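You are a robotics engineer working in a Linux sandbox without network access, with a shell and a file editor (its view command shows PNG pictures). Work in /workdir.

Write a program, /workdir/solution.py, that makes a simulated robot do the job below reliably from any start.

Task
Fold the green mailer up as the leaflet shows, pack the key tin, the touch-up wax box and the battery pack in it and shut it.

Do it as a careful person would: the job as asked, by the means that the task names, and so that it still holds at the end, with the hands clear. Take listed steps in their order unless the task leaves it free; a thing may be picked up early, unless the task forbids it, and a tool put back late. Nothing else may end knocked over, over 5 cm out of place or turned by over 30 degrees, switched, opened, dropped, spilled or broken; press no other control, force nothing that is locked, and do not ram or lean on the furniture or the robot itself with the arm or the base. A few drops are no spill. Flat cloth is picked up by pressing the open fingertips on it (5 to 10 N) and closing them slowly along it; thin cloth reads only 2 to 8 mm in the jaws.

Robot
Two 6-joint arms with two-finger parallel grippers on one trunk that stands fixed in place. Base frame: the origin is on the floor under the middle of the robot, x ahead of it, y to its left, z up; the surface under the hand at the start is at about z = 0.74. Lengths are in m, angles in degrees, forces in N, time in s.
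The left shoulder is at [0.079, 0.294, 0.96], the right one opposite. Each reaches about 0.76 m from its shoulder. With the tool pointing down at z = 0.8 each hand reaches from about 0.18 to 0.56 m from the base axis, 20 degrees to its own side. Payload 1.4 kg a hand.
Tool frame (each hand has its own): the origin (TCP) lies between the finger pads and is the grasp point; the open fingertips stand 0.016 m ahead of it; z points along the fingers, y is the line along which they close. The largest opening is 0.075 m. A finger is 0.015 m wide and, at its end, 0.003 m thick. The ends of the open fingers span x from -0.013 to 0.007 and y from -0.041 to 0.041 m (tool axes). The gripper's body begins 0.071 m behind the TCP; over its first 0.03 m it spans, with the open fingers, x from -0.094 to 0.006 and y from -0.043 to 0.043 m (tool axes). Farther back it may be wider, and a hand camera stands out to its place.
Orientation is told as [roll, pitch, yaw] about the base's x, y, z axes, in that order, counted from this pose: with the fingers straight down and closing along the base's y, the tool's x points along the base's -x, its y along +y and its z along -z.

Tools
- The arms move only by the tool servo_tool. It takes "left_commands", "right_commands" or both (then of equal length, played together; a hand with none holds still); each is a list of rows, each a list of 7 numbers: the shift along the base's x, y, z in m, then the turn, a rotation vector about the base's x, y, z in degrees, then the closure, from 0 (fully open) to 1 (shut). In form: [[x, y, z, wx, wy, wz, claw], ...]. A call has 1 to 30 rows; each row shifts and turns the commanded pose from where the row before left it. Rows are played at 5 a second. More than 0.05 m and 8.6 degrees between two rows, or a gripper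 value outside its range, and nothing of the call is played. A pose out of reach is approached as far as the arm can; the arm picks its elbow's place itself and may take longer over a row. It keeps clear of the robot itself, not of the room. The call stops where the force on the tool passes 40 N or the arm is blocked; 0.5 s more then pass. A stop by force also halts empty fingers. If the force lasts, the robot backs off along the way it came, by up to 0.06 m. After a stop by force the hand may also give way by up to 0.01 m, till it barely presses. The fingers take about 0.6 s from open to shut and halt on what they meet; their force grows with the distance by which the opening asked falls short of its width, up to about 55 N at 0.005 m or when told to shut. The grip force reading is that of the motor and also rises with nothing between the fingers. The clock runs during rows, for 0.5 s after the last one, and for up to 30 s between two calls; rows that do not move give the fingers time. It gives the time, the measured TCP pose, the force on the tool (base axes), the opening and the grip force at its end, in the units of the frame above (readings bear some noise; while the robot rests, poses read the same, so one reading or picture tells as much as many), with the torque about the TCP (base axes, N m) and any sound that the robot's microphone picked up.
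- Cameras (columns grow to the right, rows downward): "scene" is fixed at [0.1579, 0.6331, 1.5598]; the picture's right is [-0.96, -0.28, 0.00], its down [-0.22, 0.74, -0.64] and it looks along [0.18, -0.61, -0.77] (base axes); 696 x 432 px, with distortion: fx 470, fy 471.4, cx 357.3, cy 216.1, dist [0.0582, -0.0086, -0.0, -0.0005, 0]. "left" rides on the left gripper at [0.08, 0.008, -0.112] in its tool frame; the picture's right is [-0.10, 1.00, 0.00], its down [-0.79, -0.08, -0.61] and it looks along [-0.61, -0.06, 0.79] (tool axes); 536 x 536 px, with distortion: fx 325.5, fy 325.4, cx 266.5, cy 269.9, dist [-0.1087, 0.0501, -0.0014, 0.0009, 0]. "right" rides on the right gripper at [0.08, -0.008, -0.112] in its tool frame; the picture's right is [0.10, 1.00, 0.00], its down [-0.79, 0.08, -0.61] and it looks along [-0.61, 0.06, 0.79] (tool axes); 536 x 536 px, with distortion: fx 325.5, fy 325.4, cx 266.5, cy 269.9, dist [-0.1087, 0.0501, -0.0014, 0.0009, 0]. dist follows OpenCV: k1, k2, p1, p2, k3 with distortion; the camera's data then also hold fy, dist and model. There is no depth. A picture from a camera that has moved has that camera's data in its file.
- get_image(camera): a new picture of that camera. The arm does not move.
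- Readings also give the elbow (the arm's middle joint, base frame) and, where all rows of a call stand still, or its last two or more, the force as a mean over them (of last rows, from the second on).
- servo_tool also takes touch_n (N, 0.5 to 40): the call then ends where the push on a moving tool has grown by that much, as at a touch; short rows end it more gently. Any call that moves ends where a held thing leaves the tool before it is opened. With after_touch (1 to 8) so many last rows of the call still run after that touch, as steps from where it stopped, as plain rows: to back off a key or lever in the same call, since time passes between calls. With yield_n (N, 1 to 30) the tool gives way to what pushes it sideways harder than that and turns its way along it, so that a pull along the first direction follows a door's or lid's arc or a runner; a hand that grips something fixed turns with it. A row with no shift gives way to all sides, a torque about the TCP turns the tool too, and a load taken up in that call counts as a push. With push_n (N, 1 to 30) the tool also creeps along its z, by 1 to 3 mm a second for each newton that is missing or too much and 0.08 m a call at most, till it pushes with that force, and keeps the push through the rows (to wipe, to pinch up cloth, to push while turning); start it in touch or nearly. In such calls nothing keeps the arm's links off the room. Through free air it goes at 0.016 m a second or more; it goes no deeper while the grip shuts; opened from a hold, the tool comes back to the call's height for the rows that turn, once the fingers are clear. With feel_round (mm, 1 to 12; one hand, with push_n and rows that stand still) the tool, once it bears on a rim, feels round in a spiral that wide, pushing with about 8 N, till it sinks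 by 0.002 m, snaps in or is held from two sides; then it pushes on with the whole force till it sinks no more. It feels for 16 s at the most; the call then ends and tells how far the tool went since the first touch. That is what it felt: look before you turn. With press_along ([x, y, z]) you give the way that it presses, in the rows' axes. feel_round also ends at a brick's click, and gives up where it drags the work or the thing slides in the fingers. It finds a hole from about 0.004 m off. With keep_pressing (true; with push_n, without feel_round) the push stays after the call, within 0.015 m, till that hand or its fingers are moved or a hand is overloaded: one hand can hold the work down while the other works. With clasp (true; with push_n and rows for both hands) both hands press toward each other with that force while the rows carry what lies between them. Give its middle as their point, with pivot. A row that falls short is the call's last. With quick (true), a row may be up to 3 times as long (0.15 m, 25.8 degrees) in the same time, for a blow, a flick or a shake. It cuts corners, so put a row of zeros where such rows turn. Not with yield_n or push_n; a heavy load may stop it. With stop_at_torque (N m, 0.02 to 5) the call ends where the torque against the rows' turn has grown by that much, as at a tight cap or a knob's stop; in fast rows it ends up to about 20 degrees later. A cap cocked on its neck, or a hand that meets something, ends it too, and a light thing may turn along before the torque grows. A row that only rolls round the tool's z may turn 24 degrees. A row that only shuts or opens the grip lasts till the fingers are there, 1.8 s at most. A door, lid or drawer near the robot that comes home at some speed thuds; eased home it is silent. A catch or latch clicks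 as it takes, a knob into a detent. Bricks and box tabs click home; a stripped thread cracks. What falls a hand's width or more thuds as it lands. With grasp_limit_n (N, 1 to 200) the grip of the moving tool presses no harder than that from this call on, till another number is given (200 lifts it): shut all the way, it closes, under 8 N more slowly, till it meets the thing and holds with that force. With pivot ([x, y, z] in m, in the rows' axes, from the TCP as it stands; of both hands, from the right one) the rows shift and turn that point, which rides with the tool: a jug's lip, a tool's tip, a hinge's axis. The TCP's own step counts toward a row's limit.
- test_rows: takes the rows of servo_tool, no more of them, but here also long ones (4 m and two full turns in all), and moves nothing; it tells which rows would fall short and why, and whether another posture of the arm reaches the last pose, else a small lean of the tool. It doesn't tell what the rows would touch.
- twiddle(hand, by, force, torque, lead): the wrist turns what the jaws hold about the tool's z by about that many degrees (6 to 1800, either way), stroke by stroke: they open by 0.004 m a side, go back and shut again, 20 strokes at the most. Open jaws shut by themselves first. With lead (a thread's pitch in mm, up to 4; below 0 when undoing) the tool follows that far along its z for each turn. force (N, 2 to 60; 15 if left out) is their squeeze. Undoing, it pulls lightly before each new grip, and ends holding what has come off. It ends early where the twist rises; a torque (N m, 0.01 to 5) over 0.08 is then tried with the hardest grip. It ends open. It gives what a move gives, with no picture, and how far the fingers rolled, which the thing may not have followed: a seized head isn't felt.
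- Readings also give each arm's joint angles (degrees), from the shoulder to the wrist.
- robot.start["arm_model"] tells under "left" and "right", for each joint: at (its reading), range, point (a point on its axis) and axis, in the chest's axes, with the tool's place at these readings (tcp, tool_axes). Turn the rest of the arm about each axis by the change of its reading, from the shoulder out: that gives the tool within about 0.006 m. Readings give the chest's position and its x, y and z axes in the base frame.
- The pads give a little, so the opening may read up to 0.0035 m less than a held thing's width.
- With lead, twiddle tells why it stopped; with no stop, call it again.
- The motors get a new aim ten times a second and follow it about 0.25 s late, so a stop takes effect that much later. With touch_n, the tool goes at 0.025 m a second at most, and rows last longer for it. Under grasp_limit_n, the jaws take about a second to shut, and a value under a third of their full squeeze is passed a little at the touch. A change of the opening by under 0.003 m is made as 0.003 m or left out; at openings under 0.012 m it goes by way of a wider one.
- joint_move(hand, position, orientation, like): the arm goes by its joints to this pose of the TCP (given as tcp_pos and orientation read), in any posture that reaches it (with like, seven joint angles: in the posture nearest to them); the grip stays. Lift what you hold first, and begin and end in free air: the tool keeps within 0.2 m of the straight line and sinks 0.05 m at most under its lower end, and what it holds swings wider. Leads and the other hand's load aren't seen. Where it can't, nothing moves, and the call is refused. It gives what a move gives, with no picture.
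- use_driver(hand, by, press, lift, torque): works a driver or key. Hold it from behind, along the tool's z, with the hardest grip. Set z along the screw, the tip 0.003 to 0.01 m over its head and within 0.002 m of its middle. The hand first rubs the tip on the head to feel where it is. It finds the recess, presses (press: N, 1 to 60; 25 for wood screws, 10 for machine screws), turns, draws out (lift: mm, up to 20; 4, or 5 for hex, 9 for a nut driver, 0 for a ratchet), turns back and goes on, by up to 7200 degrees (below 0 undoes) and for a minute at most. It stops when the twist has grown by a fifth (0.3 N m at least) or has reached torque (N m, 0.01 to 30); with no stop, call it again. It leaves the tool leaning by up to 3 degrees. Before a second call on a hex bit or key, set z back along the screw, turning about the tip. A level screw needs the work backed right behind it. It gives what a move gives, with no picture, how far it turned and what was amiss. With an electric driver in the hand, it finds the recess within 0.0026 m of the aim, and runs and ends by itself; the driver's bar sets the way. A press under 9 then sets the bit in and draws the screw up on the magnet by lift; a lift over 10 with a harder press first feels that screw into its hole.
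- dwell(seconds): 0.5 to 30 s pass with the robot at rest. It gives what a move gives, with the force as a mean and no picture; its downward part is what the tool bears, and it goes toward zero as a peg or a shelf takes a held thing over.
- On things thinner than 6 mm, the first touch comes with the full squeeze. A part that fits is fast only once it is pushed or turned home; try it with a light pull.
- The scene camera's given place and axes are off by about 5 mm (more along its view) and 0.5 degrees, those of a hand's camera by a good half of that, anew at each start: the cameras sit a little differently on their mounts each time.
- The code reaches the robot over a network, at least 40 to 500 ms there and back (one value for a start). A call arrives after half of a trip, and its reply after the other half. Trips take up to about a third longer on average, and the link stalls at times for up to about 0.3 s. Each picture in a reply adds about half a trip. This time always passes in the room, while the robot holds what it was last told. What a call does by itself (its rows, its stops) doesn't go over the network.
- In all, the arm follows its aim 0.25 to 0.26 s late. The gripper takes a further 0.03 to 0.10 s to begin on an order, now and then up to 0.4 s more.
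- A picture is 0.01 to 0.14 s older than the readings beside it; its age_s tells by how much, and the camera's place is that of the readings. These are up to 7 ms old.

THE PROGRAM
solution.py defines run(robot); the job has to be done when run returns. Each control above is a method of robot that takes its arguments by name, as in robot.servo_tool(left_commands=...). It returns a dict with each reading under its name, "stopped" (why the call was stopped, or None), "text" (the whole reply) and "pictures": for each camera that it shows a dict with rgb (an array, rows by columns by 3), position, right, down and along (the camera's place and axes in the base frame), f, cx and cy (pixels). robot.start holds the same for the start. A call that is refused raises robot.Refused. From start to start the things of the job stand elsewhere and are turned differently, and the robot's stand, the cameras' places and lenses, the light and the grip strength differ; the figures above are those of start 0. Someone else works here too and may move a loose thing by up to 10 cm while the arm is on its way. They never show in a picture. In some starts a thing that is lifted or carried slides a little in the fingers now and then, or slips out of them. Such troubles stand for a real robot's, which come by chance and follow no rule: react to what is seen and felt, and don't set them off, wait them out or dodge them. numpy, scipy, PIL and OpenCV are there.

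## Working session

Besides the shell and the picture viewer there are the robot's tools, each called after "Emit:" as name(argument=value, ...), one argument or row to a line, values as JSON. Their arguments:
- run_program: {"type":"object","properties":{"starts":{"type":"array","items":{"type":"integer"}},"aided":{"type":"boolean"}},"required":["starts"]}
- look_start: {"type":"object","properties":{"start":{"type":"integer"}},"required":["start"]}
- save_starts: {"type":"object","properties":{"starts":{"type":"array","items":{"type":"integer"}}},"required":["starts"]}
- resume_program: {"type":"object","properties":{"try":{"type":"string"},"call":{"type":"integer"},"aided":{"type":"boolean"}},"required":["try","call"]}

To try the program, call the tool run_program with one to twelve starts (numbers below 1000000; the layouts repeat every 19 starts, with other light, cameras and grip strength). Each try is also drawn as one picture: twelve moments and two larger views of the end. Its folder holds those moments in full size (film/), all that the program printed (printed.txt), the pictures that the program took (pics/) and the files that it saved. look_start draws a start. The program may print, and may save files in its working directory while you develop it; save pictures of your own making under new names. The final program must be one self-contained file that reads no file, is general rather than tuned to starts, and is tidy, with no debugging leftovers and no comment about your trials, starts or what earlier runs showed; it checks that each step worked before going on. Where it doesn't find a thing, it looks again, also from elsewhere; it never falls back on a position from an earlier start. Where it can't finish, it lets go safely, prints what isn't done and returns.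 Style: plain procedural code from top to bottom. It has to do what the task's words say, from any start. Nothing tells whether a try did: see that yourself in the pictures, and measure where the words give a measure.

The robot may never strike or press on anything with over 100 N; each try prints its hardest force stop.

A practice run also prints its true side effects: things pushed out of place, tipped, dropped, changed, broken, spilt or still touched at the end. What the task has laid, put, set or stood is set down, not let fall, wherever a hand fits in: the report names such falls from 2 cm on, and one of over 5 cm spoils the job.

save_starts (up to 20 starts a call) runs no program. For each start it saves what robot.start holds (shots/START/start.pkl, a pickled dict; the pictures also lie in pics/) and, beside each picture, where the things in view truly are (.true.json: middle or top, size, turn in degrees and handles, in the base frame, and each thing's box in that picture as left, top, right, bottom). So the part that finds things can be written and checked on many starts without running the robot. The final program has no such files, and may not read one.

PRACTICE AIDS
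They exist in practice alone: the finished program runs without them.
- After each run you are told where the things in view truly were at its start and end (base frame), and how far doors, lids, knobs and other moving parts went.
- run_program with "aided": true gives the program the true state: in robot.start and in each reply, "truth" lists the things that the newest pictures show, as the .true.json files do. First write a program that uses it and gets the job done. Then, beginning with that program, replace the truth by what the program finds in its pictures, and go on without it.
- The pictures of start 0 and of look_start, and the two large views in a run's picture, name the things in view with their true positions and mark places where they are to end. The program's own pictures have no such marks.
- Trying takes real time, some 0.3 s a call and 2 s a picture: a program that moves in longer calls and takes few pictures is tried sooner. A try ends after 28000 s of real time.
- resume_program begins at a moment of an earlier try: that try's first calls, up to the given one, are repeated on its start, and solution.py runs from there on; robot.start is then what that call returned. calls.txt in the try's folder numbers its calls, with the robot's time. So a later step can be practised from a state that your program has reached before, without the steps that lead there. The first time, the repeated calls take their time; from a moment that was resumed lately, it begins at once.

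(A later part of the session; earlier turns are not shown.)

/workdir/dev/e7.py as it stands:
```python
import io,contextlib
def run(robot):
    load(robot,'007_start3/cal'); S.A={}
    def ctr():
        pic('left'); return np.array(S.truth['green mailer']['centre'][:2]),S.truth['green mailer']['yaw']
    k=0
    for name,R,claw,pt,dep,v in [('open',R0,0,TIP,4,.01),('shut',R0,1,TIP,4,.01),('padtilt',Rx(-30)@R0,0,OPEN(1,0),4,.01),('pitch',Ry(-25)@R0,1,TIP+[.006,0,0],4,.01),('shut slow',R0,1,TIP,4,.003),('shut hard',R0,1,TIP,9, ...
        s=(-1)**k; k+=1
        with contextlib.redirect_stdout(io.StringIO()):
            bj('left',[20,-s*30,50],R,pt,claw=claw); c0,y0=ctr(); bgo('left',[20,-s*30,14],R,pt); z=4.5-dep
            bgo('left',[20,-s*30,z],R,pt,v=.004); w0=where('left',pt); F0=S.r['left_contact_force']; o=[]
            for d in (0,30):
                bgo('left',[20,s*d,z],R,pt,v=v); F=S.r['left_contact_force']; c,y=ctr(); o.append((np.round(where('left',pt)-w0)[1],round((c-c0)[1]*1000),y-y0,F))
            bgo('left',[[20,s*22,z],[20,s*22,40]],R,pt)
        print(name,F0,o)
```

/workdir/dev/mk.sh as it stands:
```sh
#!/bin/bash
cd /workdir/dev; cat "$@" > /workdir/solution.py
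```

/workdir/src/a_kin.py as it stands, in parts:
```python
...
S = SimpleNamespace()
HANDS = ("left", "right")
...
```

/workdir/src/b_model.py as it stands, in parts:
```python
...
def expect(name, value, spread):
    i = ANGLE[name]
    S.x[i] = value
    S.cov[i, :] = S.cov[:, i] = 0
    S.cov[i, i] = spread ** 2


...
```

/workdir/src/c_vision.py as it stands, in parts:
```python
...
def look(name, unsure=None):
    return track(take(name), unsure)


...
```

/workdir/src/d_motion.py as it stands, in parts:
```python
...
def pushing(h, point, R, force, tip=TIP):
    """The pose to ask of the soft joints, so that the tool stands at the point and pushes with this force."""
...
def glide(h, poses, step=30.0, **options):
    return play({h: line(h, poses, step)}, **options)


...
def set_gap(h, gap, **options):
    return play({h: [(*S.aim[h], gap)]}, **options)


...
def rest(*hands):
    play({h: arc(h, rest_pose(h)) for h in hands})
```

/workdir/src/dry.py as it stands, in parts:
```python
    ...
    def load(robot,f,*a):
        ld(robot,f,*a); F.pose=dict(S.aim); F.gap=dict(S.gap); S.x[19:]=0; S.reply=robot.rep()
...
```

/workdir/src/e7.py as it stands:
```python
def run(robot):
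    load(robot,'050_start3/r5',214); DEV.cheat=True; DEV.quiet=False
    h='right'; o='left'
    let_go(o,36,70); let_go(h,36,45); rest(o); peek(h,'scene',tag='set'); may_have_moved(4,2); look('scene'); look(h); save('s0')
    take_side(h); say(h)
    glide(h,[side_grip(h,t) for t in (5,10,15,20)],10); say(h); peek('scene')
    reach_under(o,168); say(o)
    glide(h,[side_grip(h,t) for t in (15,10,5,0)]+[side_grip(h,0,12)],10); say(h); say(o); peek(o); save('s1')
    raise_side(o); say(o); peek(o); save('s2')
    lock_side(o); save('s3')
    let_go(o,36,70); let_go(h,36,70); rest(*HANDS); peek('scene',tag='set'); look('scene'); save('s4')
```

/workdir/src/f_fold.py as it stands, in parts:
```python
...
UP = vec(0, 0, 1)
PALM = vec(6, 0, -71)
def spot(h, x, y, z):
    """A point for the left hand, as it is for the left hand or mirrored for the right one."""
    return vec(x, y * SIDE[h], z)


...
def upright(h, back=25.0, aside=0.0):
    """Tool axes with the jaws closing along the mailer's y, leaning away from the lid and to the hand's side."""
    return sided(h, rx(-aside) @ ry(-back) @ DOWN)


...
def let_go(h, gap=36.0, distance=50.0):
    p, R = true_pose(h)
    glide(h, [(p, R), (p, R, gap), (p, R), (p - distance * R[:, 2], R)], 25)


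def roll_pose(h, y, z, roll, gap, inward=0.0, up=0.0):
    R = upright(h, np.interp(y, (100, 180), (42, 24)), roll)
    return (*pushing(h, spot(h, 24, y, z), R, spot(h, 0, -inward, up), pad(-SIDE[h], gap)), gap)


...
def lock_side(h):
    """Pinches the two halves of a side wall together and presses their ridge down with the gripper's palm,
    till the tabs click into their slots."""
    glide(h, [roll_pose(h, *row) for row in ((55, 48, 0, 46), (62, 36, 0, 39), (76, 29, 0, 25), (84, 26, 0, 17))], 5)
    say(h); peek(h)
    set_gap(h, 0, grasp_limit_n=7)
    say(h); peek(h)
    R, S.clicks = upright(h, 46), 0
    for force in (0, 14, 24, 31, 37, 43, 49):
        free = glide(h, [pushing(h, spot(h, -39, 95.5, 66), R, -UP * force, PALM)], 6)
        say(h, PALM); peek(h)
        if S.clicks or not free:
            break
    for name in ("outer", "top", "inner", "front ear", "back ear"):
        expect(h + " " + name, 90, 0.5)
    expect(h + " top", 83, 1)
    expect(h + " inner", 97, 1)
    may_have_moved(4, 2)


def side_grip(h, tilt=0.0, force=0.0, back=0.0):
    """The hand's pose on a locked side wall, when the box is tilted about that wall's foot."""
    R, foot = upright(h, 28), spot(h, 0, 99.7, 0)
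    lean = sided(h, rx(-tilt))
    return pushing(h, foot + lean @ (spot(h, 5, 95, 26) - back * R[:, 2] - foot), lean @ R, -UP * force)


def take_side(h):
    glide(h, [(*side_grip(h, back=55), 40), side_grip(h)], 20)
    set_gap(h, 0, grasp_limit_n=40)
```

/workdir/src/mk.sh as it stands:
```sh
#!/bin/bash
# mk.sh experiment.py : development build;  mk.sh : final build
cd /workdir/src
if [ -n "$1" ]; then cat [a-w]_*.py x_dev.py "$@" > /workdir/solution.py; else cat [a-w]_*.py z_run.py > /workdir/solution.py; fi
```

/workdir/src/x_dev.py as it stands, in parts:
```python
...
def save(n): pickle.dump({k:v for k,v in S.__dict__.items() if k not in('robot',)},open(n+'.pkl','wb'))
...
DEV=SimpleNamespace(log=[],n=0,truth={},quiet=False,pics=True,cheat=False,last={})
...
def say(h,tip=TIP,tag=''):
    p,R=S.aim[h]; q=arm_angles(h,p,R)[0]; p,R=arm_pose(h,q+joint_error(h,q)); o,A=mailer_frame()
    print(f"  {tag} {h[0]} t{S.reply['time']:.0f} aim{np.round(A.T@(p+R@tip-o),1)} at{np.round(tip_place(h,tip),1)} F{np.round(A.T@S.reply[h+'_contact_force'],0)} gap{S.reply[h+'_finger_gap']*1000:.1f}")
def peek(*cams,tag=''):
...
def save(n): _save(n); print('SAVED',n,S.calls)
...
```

```bash
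cd /workdir/src; python3 - <<'E'
s=open('f_fold.py').read()
s=s.replace("glide(h, [(p, R), (p, R, gap), (p, R), (p - distance * R[:, 2], R)], 25)","glide(h, [(p, R), (p, R, gap), (p, R), (p + distance * UP, R)], 25)")
s=s.replace("def side_grip(h, tilt=0.0, force=0.0, back=0.0):","def side_grip(h, tilt=0.0, force=0.0, above=0.0):").replace("(spot(h, 5, 95, 26) - back * R[:, 2] - foot)","(spot(h, 5, 95, 26 + above) - foot)").replace("side_grip(h, back=55)","side_grip(h, above=55)")
open('f_fold.py','w').write(s)
E
sed -i 's/let_go(h,36,45)/let_go(h,36,70)/' e7.py; ./mk.sh e7.py; python3 dry.py 3 -c
```

```text
3 dry ok 39 23
   >let_go[glide(h, [(p, R), (p, R, gap), (p,] r.body/front:5 r.body/Rinn:8 l.body/Lfe:2 l.body/Lout:2 l.body/Ltop:-0 l.body/Linn:3
   >lock_side[free = glide(h, [pushing(h, spot(h] l.body/Lfe:3
```

Emit:
resume_program(
  try="050_start3",
  call=214,
  aided=true,
)

```text
start 3: the program ran to its end; ended at 401 s after 34 calls; force stops 1, the hardest at 40 N; side effects: none; picture: runs/051_start3/film.png
truly, at the start (base frame, m): green mailer middle [0.325, -0.006, 0.741], turned -79.0 degrees; key tin middle [0.537, 0.262, 0.748], turned -125.0 degrees; green mailer inside top [0.329, -0.005, 0.743], turned -79.0 degrees; touch-up wax box middle [0.478, -0.2, 0.748], turned 99.0 degrees; battery pack middle [0.559, -0.153, 0.749], turned -157.0 degrees; green mailer left back ear middle [0.39, 0.13, 0.741], turned to 0.0 degrees (shut 90.0, open 0.0); green mailer left wall top middle [0.294, 0.156, 0.741], turned to 0.0 degrees (shut 90.0, open 0.0); green mailer left inner wall middle [0.287, 0.19, 0.741], turned to 0.0 degrees (shut 90.0, open 0.0); green mailer left outer wall middle [0.3, 0.122, 0.741], turned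 to -0.0 degrees (shut 90.0, open 0.0); green mailer left lid wing middle [0.481, 0.136, 0.741], turned to 0.0 degrees (shut 90.0, open 0.0); green mailer left front ear middle [0.215, 0.096, 0.741], turned to -0.0 degrees (shut 90.0, open 0.0); green mailer back wall middle [0.414, 0.011, 0.741], turned to -0.0 degrees (shut 90.0, open 0.0); green mailer lid middle [0.501, 0.028, 0.741], turned to -0.0 degrees (shut 90.0, open 0.0); green mailer front wall middle [0.236, -0.023, 0.741], turned to 0.0 degrees (shut 90.0, open 0.0); green mailer tuck flap middle [0.585, 0.044, 0.741], turned to -0.0 degrees (shut 90.0, open 0.0); green mailer right back ear middle [0.435, -0.108, 0.741], turned to 0.0 degrees (shut 90.0, open 0.0)
truly, at the end (base frame, m): green mailer middle [0.388, 0.022, 0.741], turned -83.0 degrees; key tin middle [0.537, 0.262, 0.748], turned -125.0 degrees; green mailer inside top [0.392, 0.023, 0.743], turned -83.0 degrees; touch-up wax box middle [0.478, -0.2, 0.748], turned 98.0 degrees; green mailer left wall top middle [0.371, 0.16, 0.793], turned to 53.0 degrees (shut 90.0, open 0.0); green mailer left inner wall middle [0.375, 0.133, 0.812], turned to 47.2 degrees (shut 90.0, open 0.0); green mailer left lid wing middle [0.439, 0.14, 0.863], turned to 1.6 degrees (shut 90.0, open 0.0); green mailer left outer wall middle [0.374, 0.14, 0.766], turned to 49.4 degrees (shut 90.0, open 0.0); green mailer right lid wing middle [0.466, -0.079, 0.863], turned to 1.2 degrees (shut 90.0, open 0.0); green mailer left front ear middle [0.342, 0.115, 0.773], turned to 84.4 degrees (shut 90.0, open 0.0); green mailer right wall top middle [0.4, -0.072, 0.805], turned to 87.6 degrees (shut 90.0, open 0.0); green mailer left back ear middle [0.41,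 0.123, 0.773], turned to 84.4 degrees (shut 90.0, open 0.0); green mailer right front ear middle [0.366, -0.076, 0.773], turned to 89.5 degrees (shut 90.0, open 0.0); green mailer right outer wall middle [0.401, -0.076, 0.773], turned to 89.5 degrees (shut 90.0, open 0.0); green mailer right inner wall middle [0.4, -0.068, 0.774], turned to 91.7 degrees (shut 90.0, open 0.0); green mailer right back ear middle [0.434, -0.068, 0.773], turned to 89.5 degrees (shut 90.0, open 0.0)
truly, parts that move: green mailer left back ear turns from 90 (shut) to 0 (open) degrees: 0 at the start, 0 to 90 on the way, 84.4 at the end; green mailer left wall top turns from 90 (shut) to 0 (open) degrees: 0 at the start, 0 to 92.8 on the way, 53 at the end; green mailer left inner wall turns from 90 (shut) to 0 (open) degrees: 0 at the start, 0 to 82.7 on the way, 47.2 at the end; green mailer left outer wall turns from 90 (shut) to 0 (open) degrees: -0 at the start, -0 to 90.4 on the way, 49.4 at the end; green mailer left lid wing turns from 90 (shut) to 0 (open) degrees: 0 at the start, 0 to 1.7 on the way, 1.6 at the end; green mailer left front ear turns from 90 (shut) to 0 (open) degrees: -0 at the start, -0 to 90 on the way, 84.4 at the end; green mailer back wall turns from 90 (shut) to 0 (open) degrees: -0 at the start, -0 to 87.7 on the way, 86.6 at the end; green mailer lid turns from 90 (shut) to 0 (open) degrees: -0 at the start, -0 to -0 on the way, -0 at the end
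  TRUE set back=88 front=88 Lbe=73 Lfe=72 Rbe=90 Rfe=90 Rinn=90 Rout=90 Rtop=89 x=375 y=12 yaw=7
 #1 s t360 37/89 d[ 7.2 -4.   3.2] box[374.   5.   7.] T[375 12 7] 
 #2 r t360 59/96 d[-0.8  1.8 -1.3] box[374.   5.   7.] T[375 12 7] 
SAVED s0 221
   r t365 aim[  5. -95.  26.] at[  4.8 -96.9  28.1] F[0. 1. 2.] gap8.7
   r t367 aim[   5.  -104.2   26. ] at[   5.3 -105.9   27.9] F[0. 1. 3.] gap8.7
  TRUE  x=377 y=4 tilt=19
   l t373 aim[ 24. 168.  11.] at[ 22.  167.9  10.7] F[1. 1. 2.] gap0.0
   r t375 aim[ -13.8 -102.4   14.3] at[  6.4 -88.8  26. ] F[ 1. -0. 16.] gap9.0
   l t375 aim[ 24. 168.  11.] at[ 22.6 169.3   9.5] F[-0. -0.  1.] gap0.0
  TRUE  Linn=13 Lout=17 Ltop=24 y=20 tilt=4
SAVED s1 229
   l t381 aim[24.  77.8 54.5] at[28.1 76.1 58.8] F[-1.  3.  2.] gap49.0
  TRUE  Lbe=90 Lfe=90 Linn=11 Lwin=2 Lout=90 Ltop=93 x=379 y=18 tilt=1
SAVED s2 231
   l t384 aim[24.  92.5 26. ] at[30.6 90.7 32.6] F[-6.  4.  8.] gap21.1
  TRUE  Linn=70
   l t386 aim[24.  92.5 26. ] at[30.8 90.9 32.7] F[-4.  3.  8.] gap20.8
  TRUE  Linn=72 Ltop=90
   l t388 aim[-39.   95.5  66. ] at[-31.8  90.7  73.5] F[-3.  1. 10.] gap21.7
  TRUE  Linn=83 Ltop=84
   l t390 aim[-49.6 105.2  56.4] at[-32.6  92.3  70.2] F[-4.  2. 26.] gap21.4
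  TRUE  
   l t391 aim[-57.4 112.4  50.2] at[-35.3  95.7  66.7] F[-2. -2. 27.] gap21.4
  TRUE  
 !! 393.0 stopped in row 2 (left hand): the force on the tool passed its limit a {}
   l t393 aim[-29.8  91.3  72.1] at[-29.8  91.3  72.1] F[-4.  1. 16.] gap21.4
  TRUE  x=381
SAVED s3 243
  TRUE set Lbe=84 Lfe=84 Linn=47 Lout=49 Ltop=53 x=388 y=22
 #3 s t401 13/82 d[10.7  5.2  1.8] box[385.  10.   9.] T[388 22 7] 
SAVED s4 248
```

```bash
cd /workdir/src; python3 - <<'E'
s=open('f_fold.py').read()
a=s.index('    glide(h, [roll_pose(h, *row) for row in ((55, 48'); b=s.index('    for name in ("outer", "top", "inner", "front ear"')
s=s[:a]+'''    S.clicks = 0
    glide(h, [roll_pose(h, *row) for row in ((55, 48, 0, 46), (62, 38, 0, 39), (74, 31, 0, 28), (82, 28, 0, 22))], 5)
    say(h); peek(h)
    set_gap(h, 0, grasp_limit_n=200)
    say(h); peek(h)
    if S.clicks < 2:
        set_gap(h, 0, grasp_limit_n=7)
    for force in (0, 14, 24, 31, 37, 43, 49):
        if S.clicks > 1 or not glide(h, [pushing(h, spot(h, -39, 95.5, 66), upright(h, 46), -UP * force, PALM)], 6):
            break
        say(h, PALM); peek(h)
'''+s[b:]
s=s.replace('''    expect(h + " top", 83, 1)
    expect(h + " inner", 97, 1)
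''','''    for wall in ("front", "back"):
        expect(wall, 87.5, 1)
''')
open('f_fold.py','w').write(s)
E
cat > e7.py <<'E'
def run(robot):
    load(robot,'051_start3/s2',231); DEV.cheat=True; DEV.quiet=False
    h='right'; o='left'
    lock_side(o); save('s3')
    let_go(o,36,70); let_go(h,36,70); rest(*HANDS); peek('scene',tag='set'); look('scene'); save('s4')
E
./mk.sh e7.py; python3 dry.py 3 -c
```

```text
3 dry ok 18 14
   >lock_side[if S.clicks > 1 or not glide(h, [p] l.body/Lfe:5
   >let_go[glide(h, [(p, R), (p, R, gap), (p,] l.body/Lfe:5 l.body/Lout:2 l.body/Ltop:0 l.body/Linn:3
```

Emit:
resume_program(
  try="051_start3",
  call=231,
  aided=true,
)

```text
start 3: the program ran to its end; ended at 399 s after 13 calls; force stops 0; side effects: none; picture: runs/052_start3/film.png
truly, at the start (base frame, m): green mailer middle [0.325, -0.006, 0.741], turned -79.0 degrees; key tin middle [0.537, 0.262, 0.748], turned -125.0 degrees; green mailer inside top [0.329, -0.005, 0.743], turned -79.0 degrees; touch-up wax box middle [0.478, -0.2, 0.748], turned 99.0 degrees; battery pack middle [0.559, -0.153, 0.749], turned -157.0 degrees; green mailer left back ear middle [0.39, 0.13, 0.741], turned to 0.0 degrees (shut 90.0, open 0.0); green mailer left wall top middle [0.294, 0.156, 0.741], turned to 0.0 degrees (shut 90.0, open 0.0); green mailer left inner wall middle [0.287, 0.19, 0.741], turned to 0.0 degrees (shut 90.0, open 0.0); green mailer left outer wall middle [0.3, 0.122, 0.741], turned to -0.0 degrees (shut 90.0, open 0.0); green mailer left lid wing middle [0.481, 0.136, 0.741], turned to 0.0 degrees (shut 90.0, open 0.0); green mailer left front ear middle [0.215, 0.096, 0.741], turned to -0.0 degrees (shut 90.0, open 0.0);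 green mailer back wall middle [0.414, 0.011, 0.741], turned to -0.0 degrees (shut 90.0, open 0.0); green mailer lid middle [0.501, 0.028, 0.741], turned to -0.0 degrees (shut 90.0, open 0.0); green mailer front wall middle [0.236, -0.023, 0.741], turned to 0.0 degrees (shut 90.0, open 0.0); green mailer tuck flap middle [0.585, 0.044, 0.741], turned to -0.0 degrees (shut 90.0, open 0.0); green mailer right back ear middle [0.435, -0.108, 0.741], turned to 0.0 degrees (shut 90.0, open 0.0)
truly, at the end (base frame, m): green mailer middle [0.394, 0.025, 0.741], turned -83.0 degrees; key tin middle [0.537, 0.262, 0.748], turned -125.0 degrees; green mailer inside top [0.398, 0.026, 0.743], turned -83.0 degrees; touch-up wax box middle [0.478, -0.2, 0.748], turned 98.0 degrees; green mailer left lid wing middle [0.439, 0.143, 0.863], turned to 1.7 degrees (shut 90.0, open 0.0); green mailer left wall top middle [0.382, 0.12, 0.805], turned to 83.3 degrees (shut 90.0, open 0.0); green mailer right lid wing middle [0.468, -0.076, 0.863], turned to 1.2 degrees (shut 90.0, open 0.0); green mailer left outer wall middle [0.382, 0.123, 0.773], turned to 89.6 degrees (shut 90.0, open 0.0); green mailer left front ear middle [0.349, 0.116, 0.772], turned to 89.5 degrees (shut 90.0, open 0.0); green mailer left inner wall middle [0.382, 0.116, 0.774], turned to 96.0 degrees (shut 90.0, open 0.0); green mailer right wall top middle [0.406, -0.069, 0.805], turned to 87.8 degrees (shut 90.0, open 0.0); green mailer left back ear middle [0.415, 0.124, 0.772], turned to 89.5 degrees (shut 90.0, open 0.0); green mailer right outer wall middle [0.407, -0.072, 0.773], turned to 89.6 degrees (shut 90.0, open 0.0); green mailer right inner wall middle [0.406, -0.065, 0.774], turned to 91.6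 degrees (shut 90.0, open 0.0); green mailer right back ear middle [0.439, -0.065, 0.772], turned to 89.5 degrees (shut 90.0, open 0.0); green mailer tuck flap middle [0.455, 0.033, 0.947], turned to -0.7 degrees (shut 90.0, open 0.0)
truly, parts that move: green mailer left back ear turns from 90 (shut) to 0 (open) degrees: 0 at the start, 0 to 89.9 on the way, 89.5 at the end; green mailer left wall top turns from 90 (shut) to 0 (open) degrees: 0 at the start, 0 to 92.8 on the way, 83.3 at the end; green mailer left inner wall turns from 90 (shut) to 0 (open) degrees: 0 at the start, 0 to 110.5 on the way, 96 at the end; green mailer left outer wall turns from 90 (shut) to 0 (open) degrees: -0 at the start, -0 to 90.3 on the way, 89.6 at the end; green mailer left lid wing turns from 90 (shut) to 0 (open) degrees: 0 at the start, 0 to 1.7 on the way, 1.7 at the end; green mailer left front ear turns from 90 (shut) to 0 (open) degrees: -0 at the start, -0 to 89.9 on the way, 89.5 at the end; green mailer back wall turns from 90 (shut) to 0 (open) degrees: -0 at the start, -0 to 88.9 on the way, 88.9 at the end; green mailer lid turns from 90 (shut) to 0 (open) degrees: -0 at the start, -0 to -0 on the way, -0 at the end
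   l t386 aim[24. 93. 28.] at[28.6 89.8 31.4] F[ 1. -1.  5.] gap22.0
  TRUE  back=86 Lbe=89 Lfe=89 Linn=71 Lwin=2 Lout=89 Ltop=92 Rbe=90 Rfe=90 Rinn=92 Rout=90 Rtop=89 x=379 y=17 yaw=8
   l t388 aim[24. 93. 28.] at[29.  91.9 32.1] F[0. 2. 2.] gap8.4
  TRUE  Linn=110 Ltop=70 y=15
 !! 390.6 None {'heard': 'click, click'}
   l t391 aim[-39.   95.5  66. ] at[-34.6  93.4  72.3] F[-5.  2. 17.] gap9.3
  TRUE  back=89 Linn=98 Ltop=82
SAVED s3 239
  TRUE set x=394 y=25
 #1 s t398 13/85 d[17.9 10.3  3.3] box[392.  16.  10.] T[394 25 7] 
SAVED s4 244
```

```bash
cd /workdir/src; ls -la; cat a_kin.py b_model.py
```

```text
total 164
drwxr-xr-x 2 agent agent  4096 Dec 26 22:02 .
drwxr-xr-x 9 agent agent  4096 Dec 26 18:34 ..
-rw-r--r-- 1 agent agent  4275 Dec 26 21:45 a_kin.py
-rw-r--r-- 1 agent agent  5421 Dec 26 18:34 b_model.py
-rw-r--r-- 1 agent agent 11659 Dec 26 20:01 c_vision.py
-rw-r--r-- 1 agent agent  6013 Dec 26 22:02 d_motion.py
-rw-r--r-- 1 agent agent  8424 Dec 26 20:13 dry.py
-rw-r--r-- 1 agent agent   524 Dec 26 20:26 dry_hooks.py
-rw-r--r-- 1 agent agent   290 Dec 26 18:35 e1.py
-rw-r--r-- 1 agent agent   383 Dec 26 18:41 e2.py
-rw-r--r-- 1 agent agent  1353 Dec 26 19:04 e3.py
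-rw-r--r-- 1 agent agent   285 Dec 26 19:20 e4.py
-rw-r--r-- 1 agent agent   335 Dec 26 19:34 e5.py
-rw-r--r-- 1 agent agent   491 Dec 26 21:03 e6.py
-rw-r--r-- 1 agent agent   241 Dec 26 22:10 e7.py
-rw-r--r-- 1 agent agent   263 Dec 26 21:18 e8.py
-rw-r--r-- 1 agent agent  4482 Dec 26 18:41 e_find.py
-rw-r--r-- 1 agent agent 14428 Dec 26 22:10 f_fold.py
-rw-r--r-- 1 agent agent   952 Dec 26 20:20 geo.py
-rwxr-xr-x 1 agent agent   222 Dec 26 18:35 mk.sh
-rw-r--r-- 1 agent agent   987 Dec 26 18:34 t1.py
-rw-r--r-- 1 agent agent   741 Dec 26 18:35 t2.py
-rw-r--r-- 1 agent agent  1577 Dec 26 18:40 t3.py
-rw-r--r-- 1 agent agent   703 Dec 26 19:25 t4.py
-rw-r--r-- 1 agent agent   958 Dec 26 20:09 t5.py
-rw-r--r-- 1 agent agent   935 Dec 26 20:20 t6.py
-rw-r--r-- 1 agent agent  1274 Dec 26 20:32 t7.py
-rw-r--r-- 1 agent agent   645 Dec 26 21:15 t8.py
-rw-r--r-- 1 agent agent  4800 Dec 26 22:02 x_dev.py
"""Folds the green mailer, packs the three things in it and shuts it.

Lengths are in mm and angles in degrees; metres appear only in the robot's calls.
The mailer's frame has its origin under the middle of its base, x toward the lid, y to the left.
"""
import re
from types import SimpleNamespace

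import cv2
import numpy as np
from scipy import ndimage
from scipy.spatial.transform import Rotation

S = SimpleNamespace()

HANDS = ("left", "right")
SIDE = {"left": 1, "right": -1}
OTHER = {"left": "right", "right": "left"}
TABLE = 740.0
DOWN = np.diag([-1.0, 1.0, -1.0])
TIP = np.array([0.0, 0.0, 16.0])
OPENING = 75.0
RAD = np.pi / 180


class Trouble(Exception):
    pass


# ---------------------------------------------------------------- rotations and arms

def vec(*v):
    return np.array(v, float)


def unit(v):
    return np.asarray(v, float) / np.linalg.norm(v)


def turn(w):
    """Matrix of the rotation vector w."""
    return cv2.Rodrigues(np.asarray(w, float) * RAD)[0]


def turn_of(R):
    return Rotation.from_matrix(R).as_rotvec(degrees=True)


def rx(a):
    return turn([a, 0, 0])


def ry(a):
    return turn([0, a, 0])


def rz(a):
    return turn([0, 0, a])


JOINT_RANGE = np.array([[-148, 173], [-88, 118], [2, 175], [-88, 88], [2, 178], [-118, 118]], float)


def arm_chain(h, q):
    """TCP, tool axes, and a point and the direction of each joint's axis at the angles q."""
    s = SIDE[h]
    points = np.array([[60, 300, 919.1], [80, 300, 960], [80, 300, 1224], [20, 300, 1469],
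                       [-19.5, 300, 1543], [20, 264.7, 1543]]) * [1, s, 1]
    axes = np.array([[0, 0, -s], [0, 1, 0], [0, 1, 0], [0, 1, 0], [-s, 0, 0], [0, 1, 0]], float)
    R, t = np.eye(3), np.zeros(3)
    for j in range(6):
        points[j], axes[j] = t + R @ points[j], R @ axes[j]
        step = turn(axes[j] * q[j])
        R, t = step @ R, points[j] + step @ (t - points[j])
    return t + R @ [64, 133.7 * s, 1543], R @ [[1, 0, 0], [0, 0, -s], [0, s, 0]], points, axes


def arm_pose(h, q):
    return arm_chain(h, q)[:2]


def arm_angles(h, p, R):
    """Joint angles for a tool pose, and how far they are inside the arm's range."""
    mirror = np.diag([1.0, SIDE[h], 1.0])
    R = mirror @ R @ mirror
    wrist = mirror @ p - R @ [44, 0, 166.3] - [60, 300, 960]
    q1 = -np.arctan2(wrist[1], wrist[0]) / RAD
    R = rz(q1) @ R
    q5 = np.arccos(np.clip(-R[1, 2], -1, 1)) / RAD
    pitch = np.arctan2(R[0, 2], R[2, 2]) / RAD % 360
    roll = (ry(pitch) @ rx(-q5)).T @ R @ rx(-90)
    x = np.hypot(*wrist[:2]) - 20 - 74 * np.sin(pitch * RAD)
    z = wrist[2] - 74 * np.cos(pitch * RAD)
    upper, fore = 264.0, np.hypot(60, 245)
    bend = np.arccos(np.clip((x * x + z * z - upper ** 2 - fore ** 2) / (2 * upper * fore), -1, 1))
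    q2 = (np.arctan2(x, z) - np.arctan2(fore * np.sin(bend), upper + fore * np.cos(bend))) / RAD
    q3 = (bend + np.arctan2(60, 245)) / RAD
    q = vec(q1, q2, q3, pitch - q2 - q3, q5, np.arctan2(roll[0, 2], roll[0, 0]) / RAD)
    spare = min((q - JOINT_RANGE[:, 0]).min(), (JOINT_RANGE[:, 1] - q).min(), upper + fore - np.hypot(x, z) - 4)
    return q, spare


def block(x, y, z):
    return np.array([[a, b, c] for a in x for b in y for c in z], float)


def tube(a, b, radius):
    along = unit(b - a)
    u = unit(np.cross(along, [0.3, 0.5, 0.8]))
    ring = [np.cos(t) * u + np.sin(t) * np.cross(along, u) for t in np.arange(10) * np.pi / 5]
    return np.vstack([a + (b - a) * k + radius * np.array(ring) for k in np.linspace(0, 1, 6)])


def arm_parts(h, q, gap):
    """Convex point sets that cover the fingers, the gripper and the arm."""
    p, R, points, axes = arm_chain(h, q)
    parts = [np.vstack([block((back, 6), (s * gap / 2, s * (gap / 2 + thick)), (z,))
                        for z, back, thick in ((16, -6, 2), (-40, -50, 21), (-66, -94, 28))]) for s in (1, -1)]
    parts += [block((-94, 6), (-45, 45), (-101, -66)), tube(vec(-44, 0, -100), vec(-44, 0, -200), 33),
              block((-14, 40, 102), (-20, 20), (-136, -108))]
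    wrist = p - R @ [44, 0, 166.3]
    return [part @ R.T + p for part in parts] + [
        tube(wrist - 35 * SIDE[h] * axes[4], wrist + 90 * SIDE[h] * axes[4], 34), tube(wrist, points[3], 42),
        tube(points[3], points[2], 50), tube(points[2], points[1], 50)]


# ---------------------------------------------------------------- the mailer

HALF_CARD = 1.4


def cut_out():
    """Each panel as its parent, a point and the direction of its hinge, and its outline in the flat blank."""
    def mirrored(points):
        return [(x, -y) for x, y in points[::-1]]

    def whole(points):
        return points + mirrored(points)

    panels = {
        "base": (None, None, None, whole([(-59, 98.3), (59, 98.3)])),
        "front": ("base", (-59, 0), (0, 1), whole([(-121.8, 10), (-121.8, 95.1), (-59, 95.1)])),
        "back": ("base", (59, 0), (0, -1), whole([(59, 95.1), (119.5, 95.1), (122.1, 88)])),
        "lid": ("back", (122.1, 0), (0, -1), whole([(122.1, 87.2), (236.3, 87.2)])),
        "flap": ("lid", (236.3, 0), (0, -1),
                 whole([(236.3, 82.5), (273, 82.5), (283, 79.5), (290.2, 71.7), (293, 62)]))}
    ear = [(63, 95.1), (63, 147), (66, 150), (104, 150), (117.7, 124), (119.7, 95.1)]
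    wing = [(123.5, 87.2), (129, 105), (141, 120), (157, 132.3), (173, 141.1), (210, 141.1), (228.6, 87.2)]
    for h, s in SIDE.items():
        for name, parent, outline in (
                ("front ear", "front", [(-x, y) for x, y in ear[::-1]]),
                ("back ear", "back", ear),
                ("outer", "base", [(-59.5, 98.3), (-59.5, 161.4), (59.5, 161.4), (59.5, 98.3)]),
                ("top", h + " outer", [(-56, 161.4), (-55.6, 168.2), (55.6, 168.2), (56, 161.4)]),
                ("inner", h + " top", [(-55.6, 168.2), (-52.5, 229.6), (52.5, 229.6), (55.6, 168.2)]),
                ("wing", "lid", wing)):
            panels[h + " " + name] = (parent, (0, s * outline[0][1]), (s, 0), outline if s > 0 else mirrored(outline))
    return panels


PANELS = cut_out()
NAMES = list(PANELS)
OUTLINES = [np.array(PANELS[name][3], float) for name in NAMES]


def lineage(name):
    return [] if name is None else [name] + lineage(PANELS[name][0])


CARRIES = np.array([[a in lineage(b) for b in NAMES] for a in NAMES])


def inside(points, outline, margin=0.0):
    """Which points lie within a convex outline, by at least the margin."""
    sides = np.roll(outline, -1, 0) - outline
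    sides = sides / np.linalg.norm(sides, axis=1)[:, None]
    d = points[..., None, :] - outline
    return (d[..., 0] * sides[:, 1] - d[..., 1] * sides[:, 0] >= margin).all(-1)


def outline_marks():
    """Points along all outlines: place, outward direction, panel, and the hinge they lie on (0 on a cut edge)."""
    marks = []
    for i, outline in enumerate(OUTLINES):
        for a, b in zip(outline, np.roll(outline, -1, 0)):
            length = np.linalg.norm(b - a)
            count = int((length - 3) / 4)
            for k in range(count):
                t = (b - a) / length
                p, out = a + t * (1.5 + (length - 3) * (k + 0.5) / count), vec(-t[1], t[0])
                beyond = [j for j, other in enumerate(OUTLINES) if j != i and inside(p + out, other)]
                notch = p[0] < -120 and abs(p[1]) < 10
                tab = abs(p[1]) > 229 and 18 < abs(p[0]) < 42
                if not (notch or tab):
                    marks.append((*p, *out, i, max(i, beyond[0]) if beyond else 0))
    marks = np.array(marks)
    return marks[:, :2], marks[:, 2:4], marks[:, 4].astype(int), marks[:, 5].astype(int)


MARK_AT, MARK_OUT, MARK_PANEL, MARK_HINGE = outline_marks()

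# The estimate holds the mailer's place, its hinge angles and the errors of the arms and the cameras.
PLACE = np.arange(3)
ANGLE = {name: 2 + i for i, name in enumerate(NAMES) if i}
OFFSET = {"left": 19 + np.arange(6), "right": 25 + np.arange(6)}
SAG = {"left": 31 + np.arange(6), "right": 37 + np.arange(6)}
MOUNT = {"left": 43 + np.arange(6), "right": 49 + np.arange(6), "scene": 55 + np.arange(6)}
SAG_SPREAD = vec(0.25, 0.3, 0.35, 0.5, 0.4, 0.5)


def begin_estimate():
    spread = np.full(61, 0.15)
    spread[PLACE] = 20, 20, 5
    for h in HANDS:
        spread[OFFSET[h]] = 1, 0.8, 1, 2.5, 1.4, 2
        spread[SAG[h]] = SAG_SPREAD
        spread[MOUNT[h]] = 0.25, 0.25, 0.25, 2, 2, 2
    spread[MOUNT["scene"]] = 0.4, 0.4, 0.4, 4, 4, 6
    S.x, S.cov = np.zeros(61), np.diag(spread ** 2)
    S.seen_at = {h: np.zeros(6) for h in HANDS}


def angle(name):
    return S.x[ANGLE[name]]


def expect(name, value, spread):
    i = ANGLE[name]
    S.x[i] = value
    S.cov[i, :] = S.cov[:, i] = 0
    S.cov[i, i] = spread ** 2


def may_have_moved(shift, yaw):
    S.cov[PLACE, PLACE] += vec(shift, shift, yaw) ** 2


def mailer_frame(x=None):
    x = S.x if x is None else x
    return vec(x[0], x[1], TABLE), rz(x[2])


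def panel_frames(x):
    """Origin and axes of each panel's mid-plane in the base frame, for points given as in the flat blank."""
    origin, R = mailer_frame(x)
    frames = {"base": (origin + [0, 0, HALF_CARD], R)}
    for name in NAMES[1:]:
        parent, point, axis, _ = PANELS[name]
        t, R = frames[parent]
        fold, point = turn(vec(*axis, 0) * x[ANGLE[name]]), vec(*point, 0)
        frames[name] = t + R @ (point - fold @ point), R @ fold
    return frames


def on_panel(name, point, angles=None):
    """Where a point of a panel is in the mailer's frame, with some of the hinges set to other angles."""
    x = S.x.copy()
    x[PLACE] = 0
    for hinge, value in (angles or {}).items():
        x[ANGLE[hinge]] = value
    t, R = panel_frames(x)[name]
    return t + R @ np.asarray(point, float) - [0, 0, TABLE]
```

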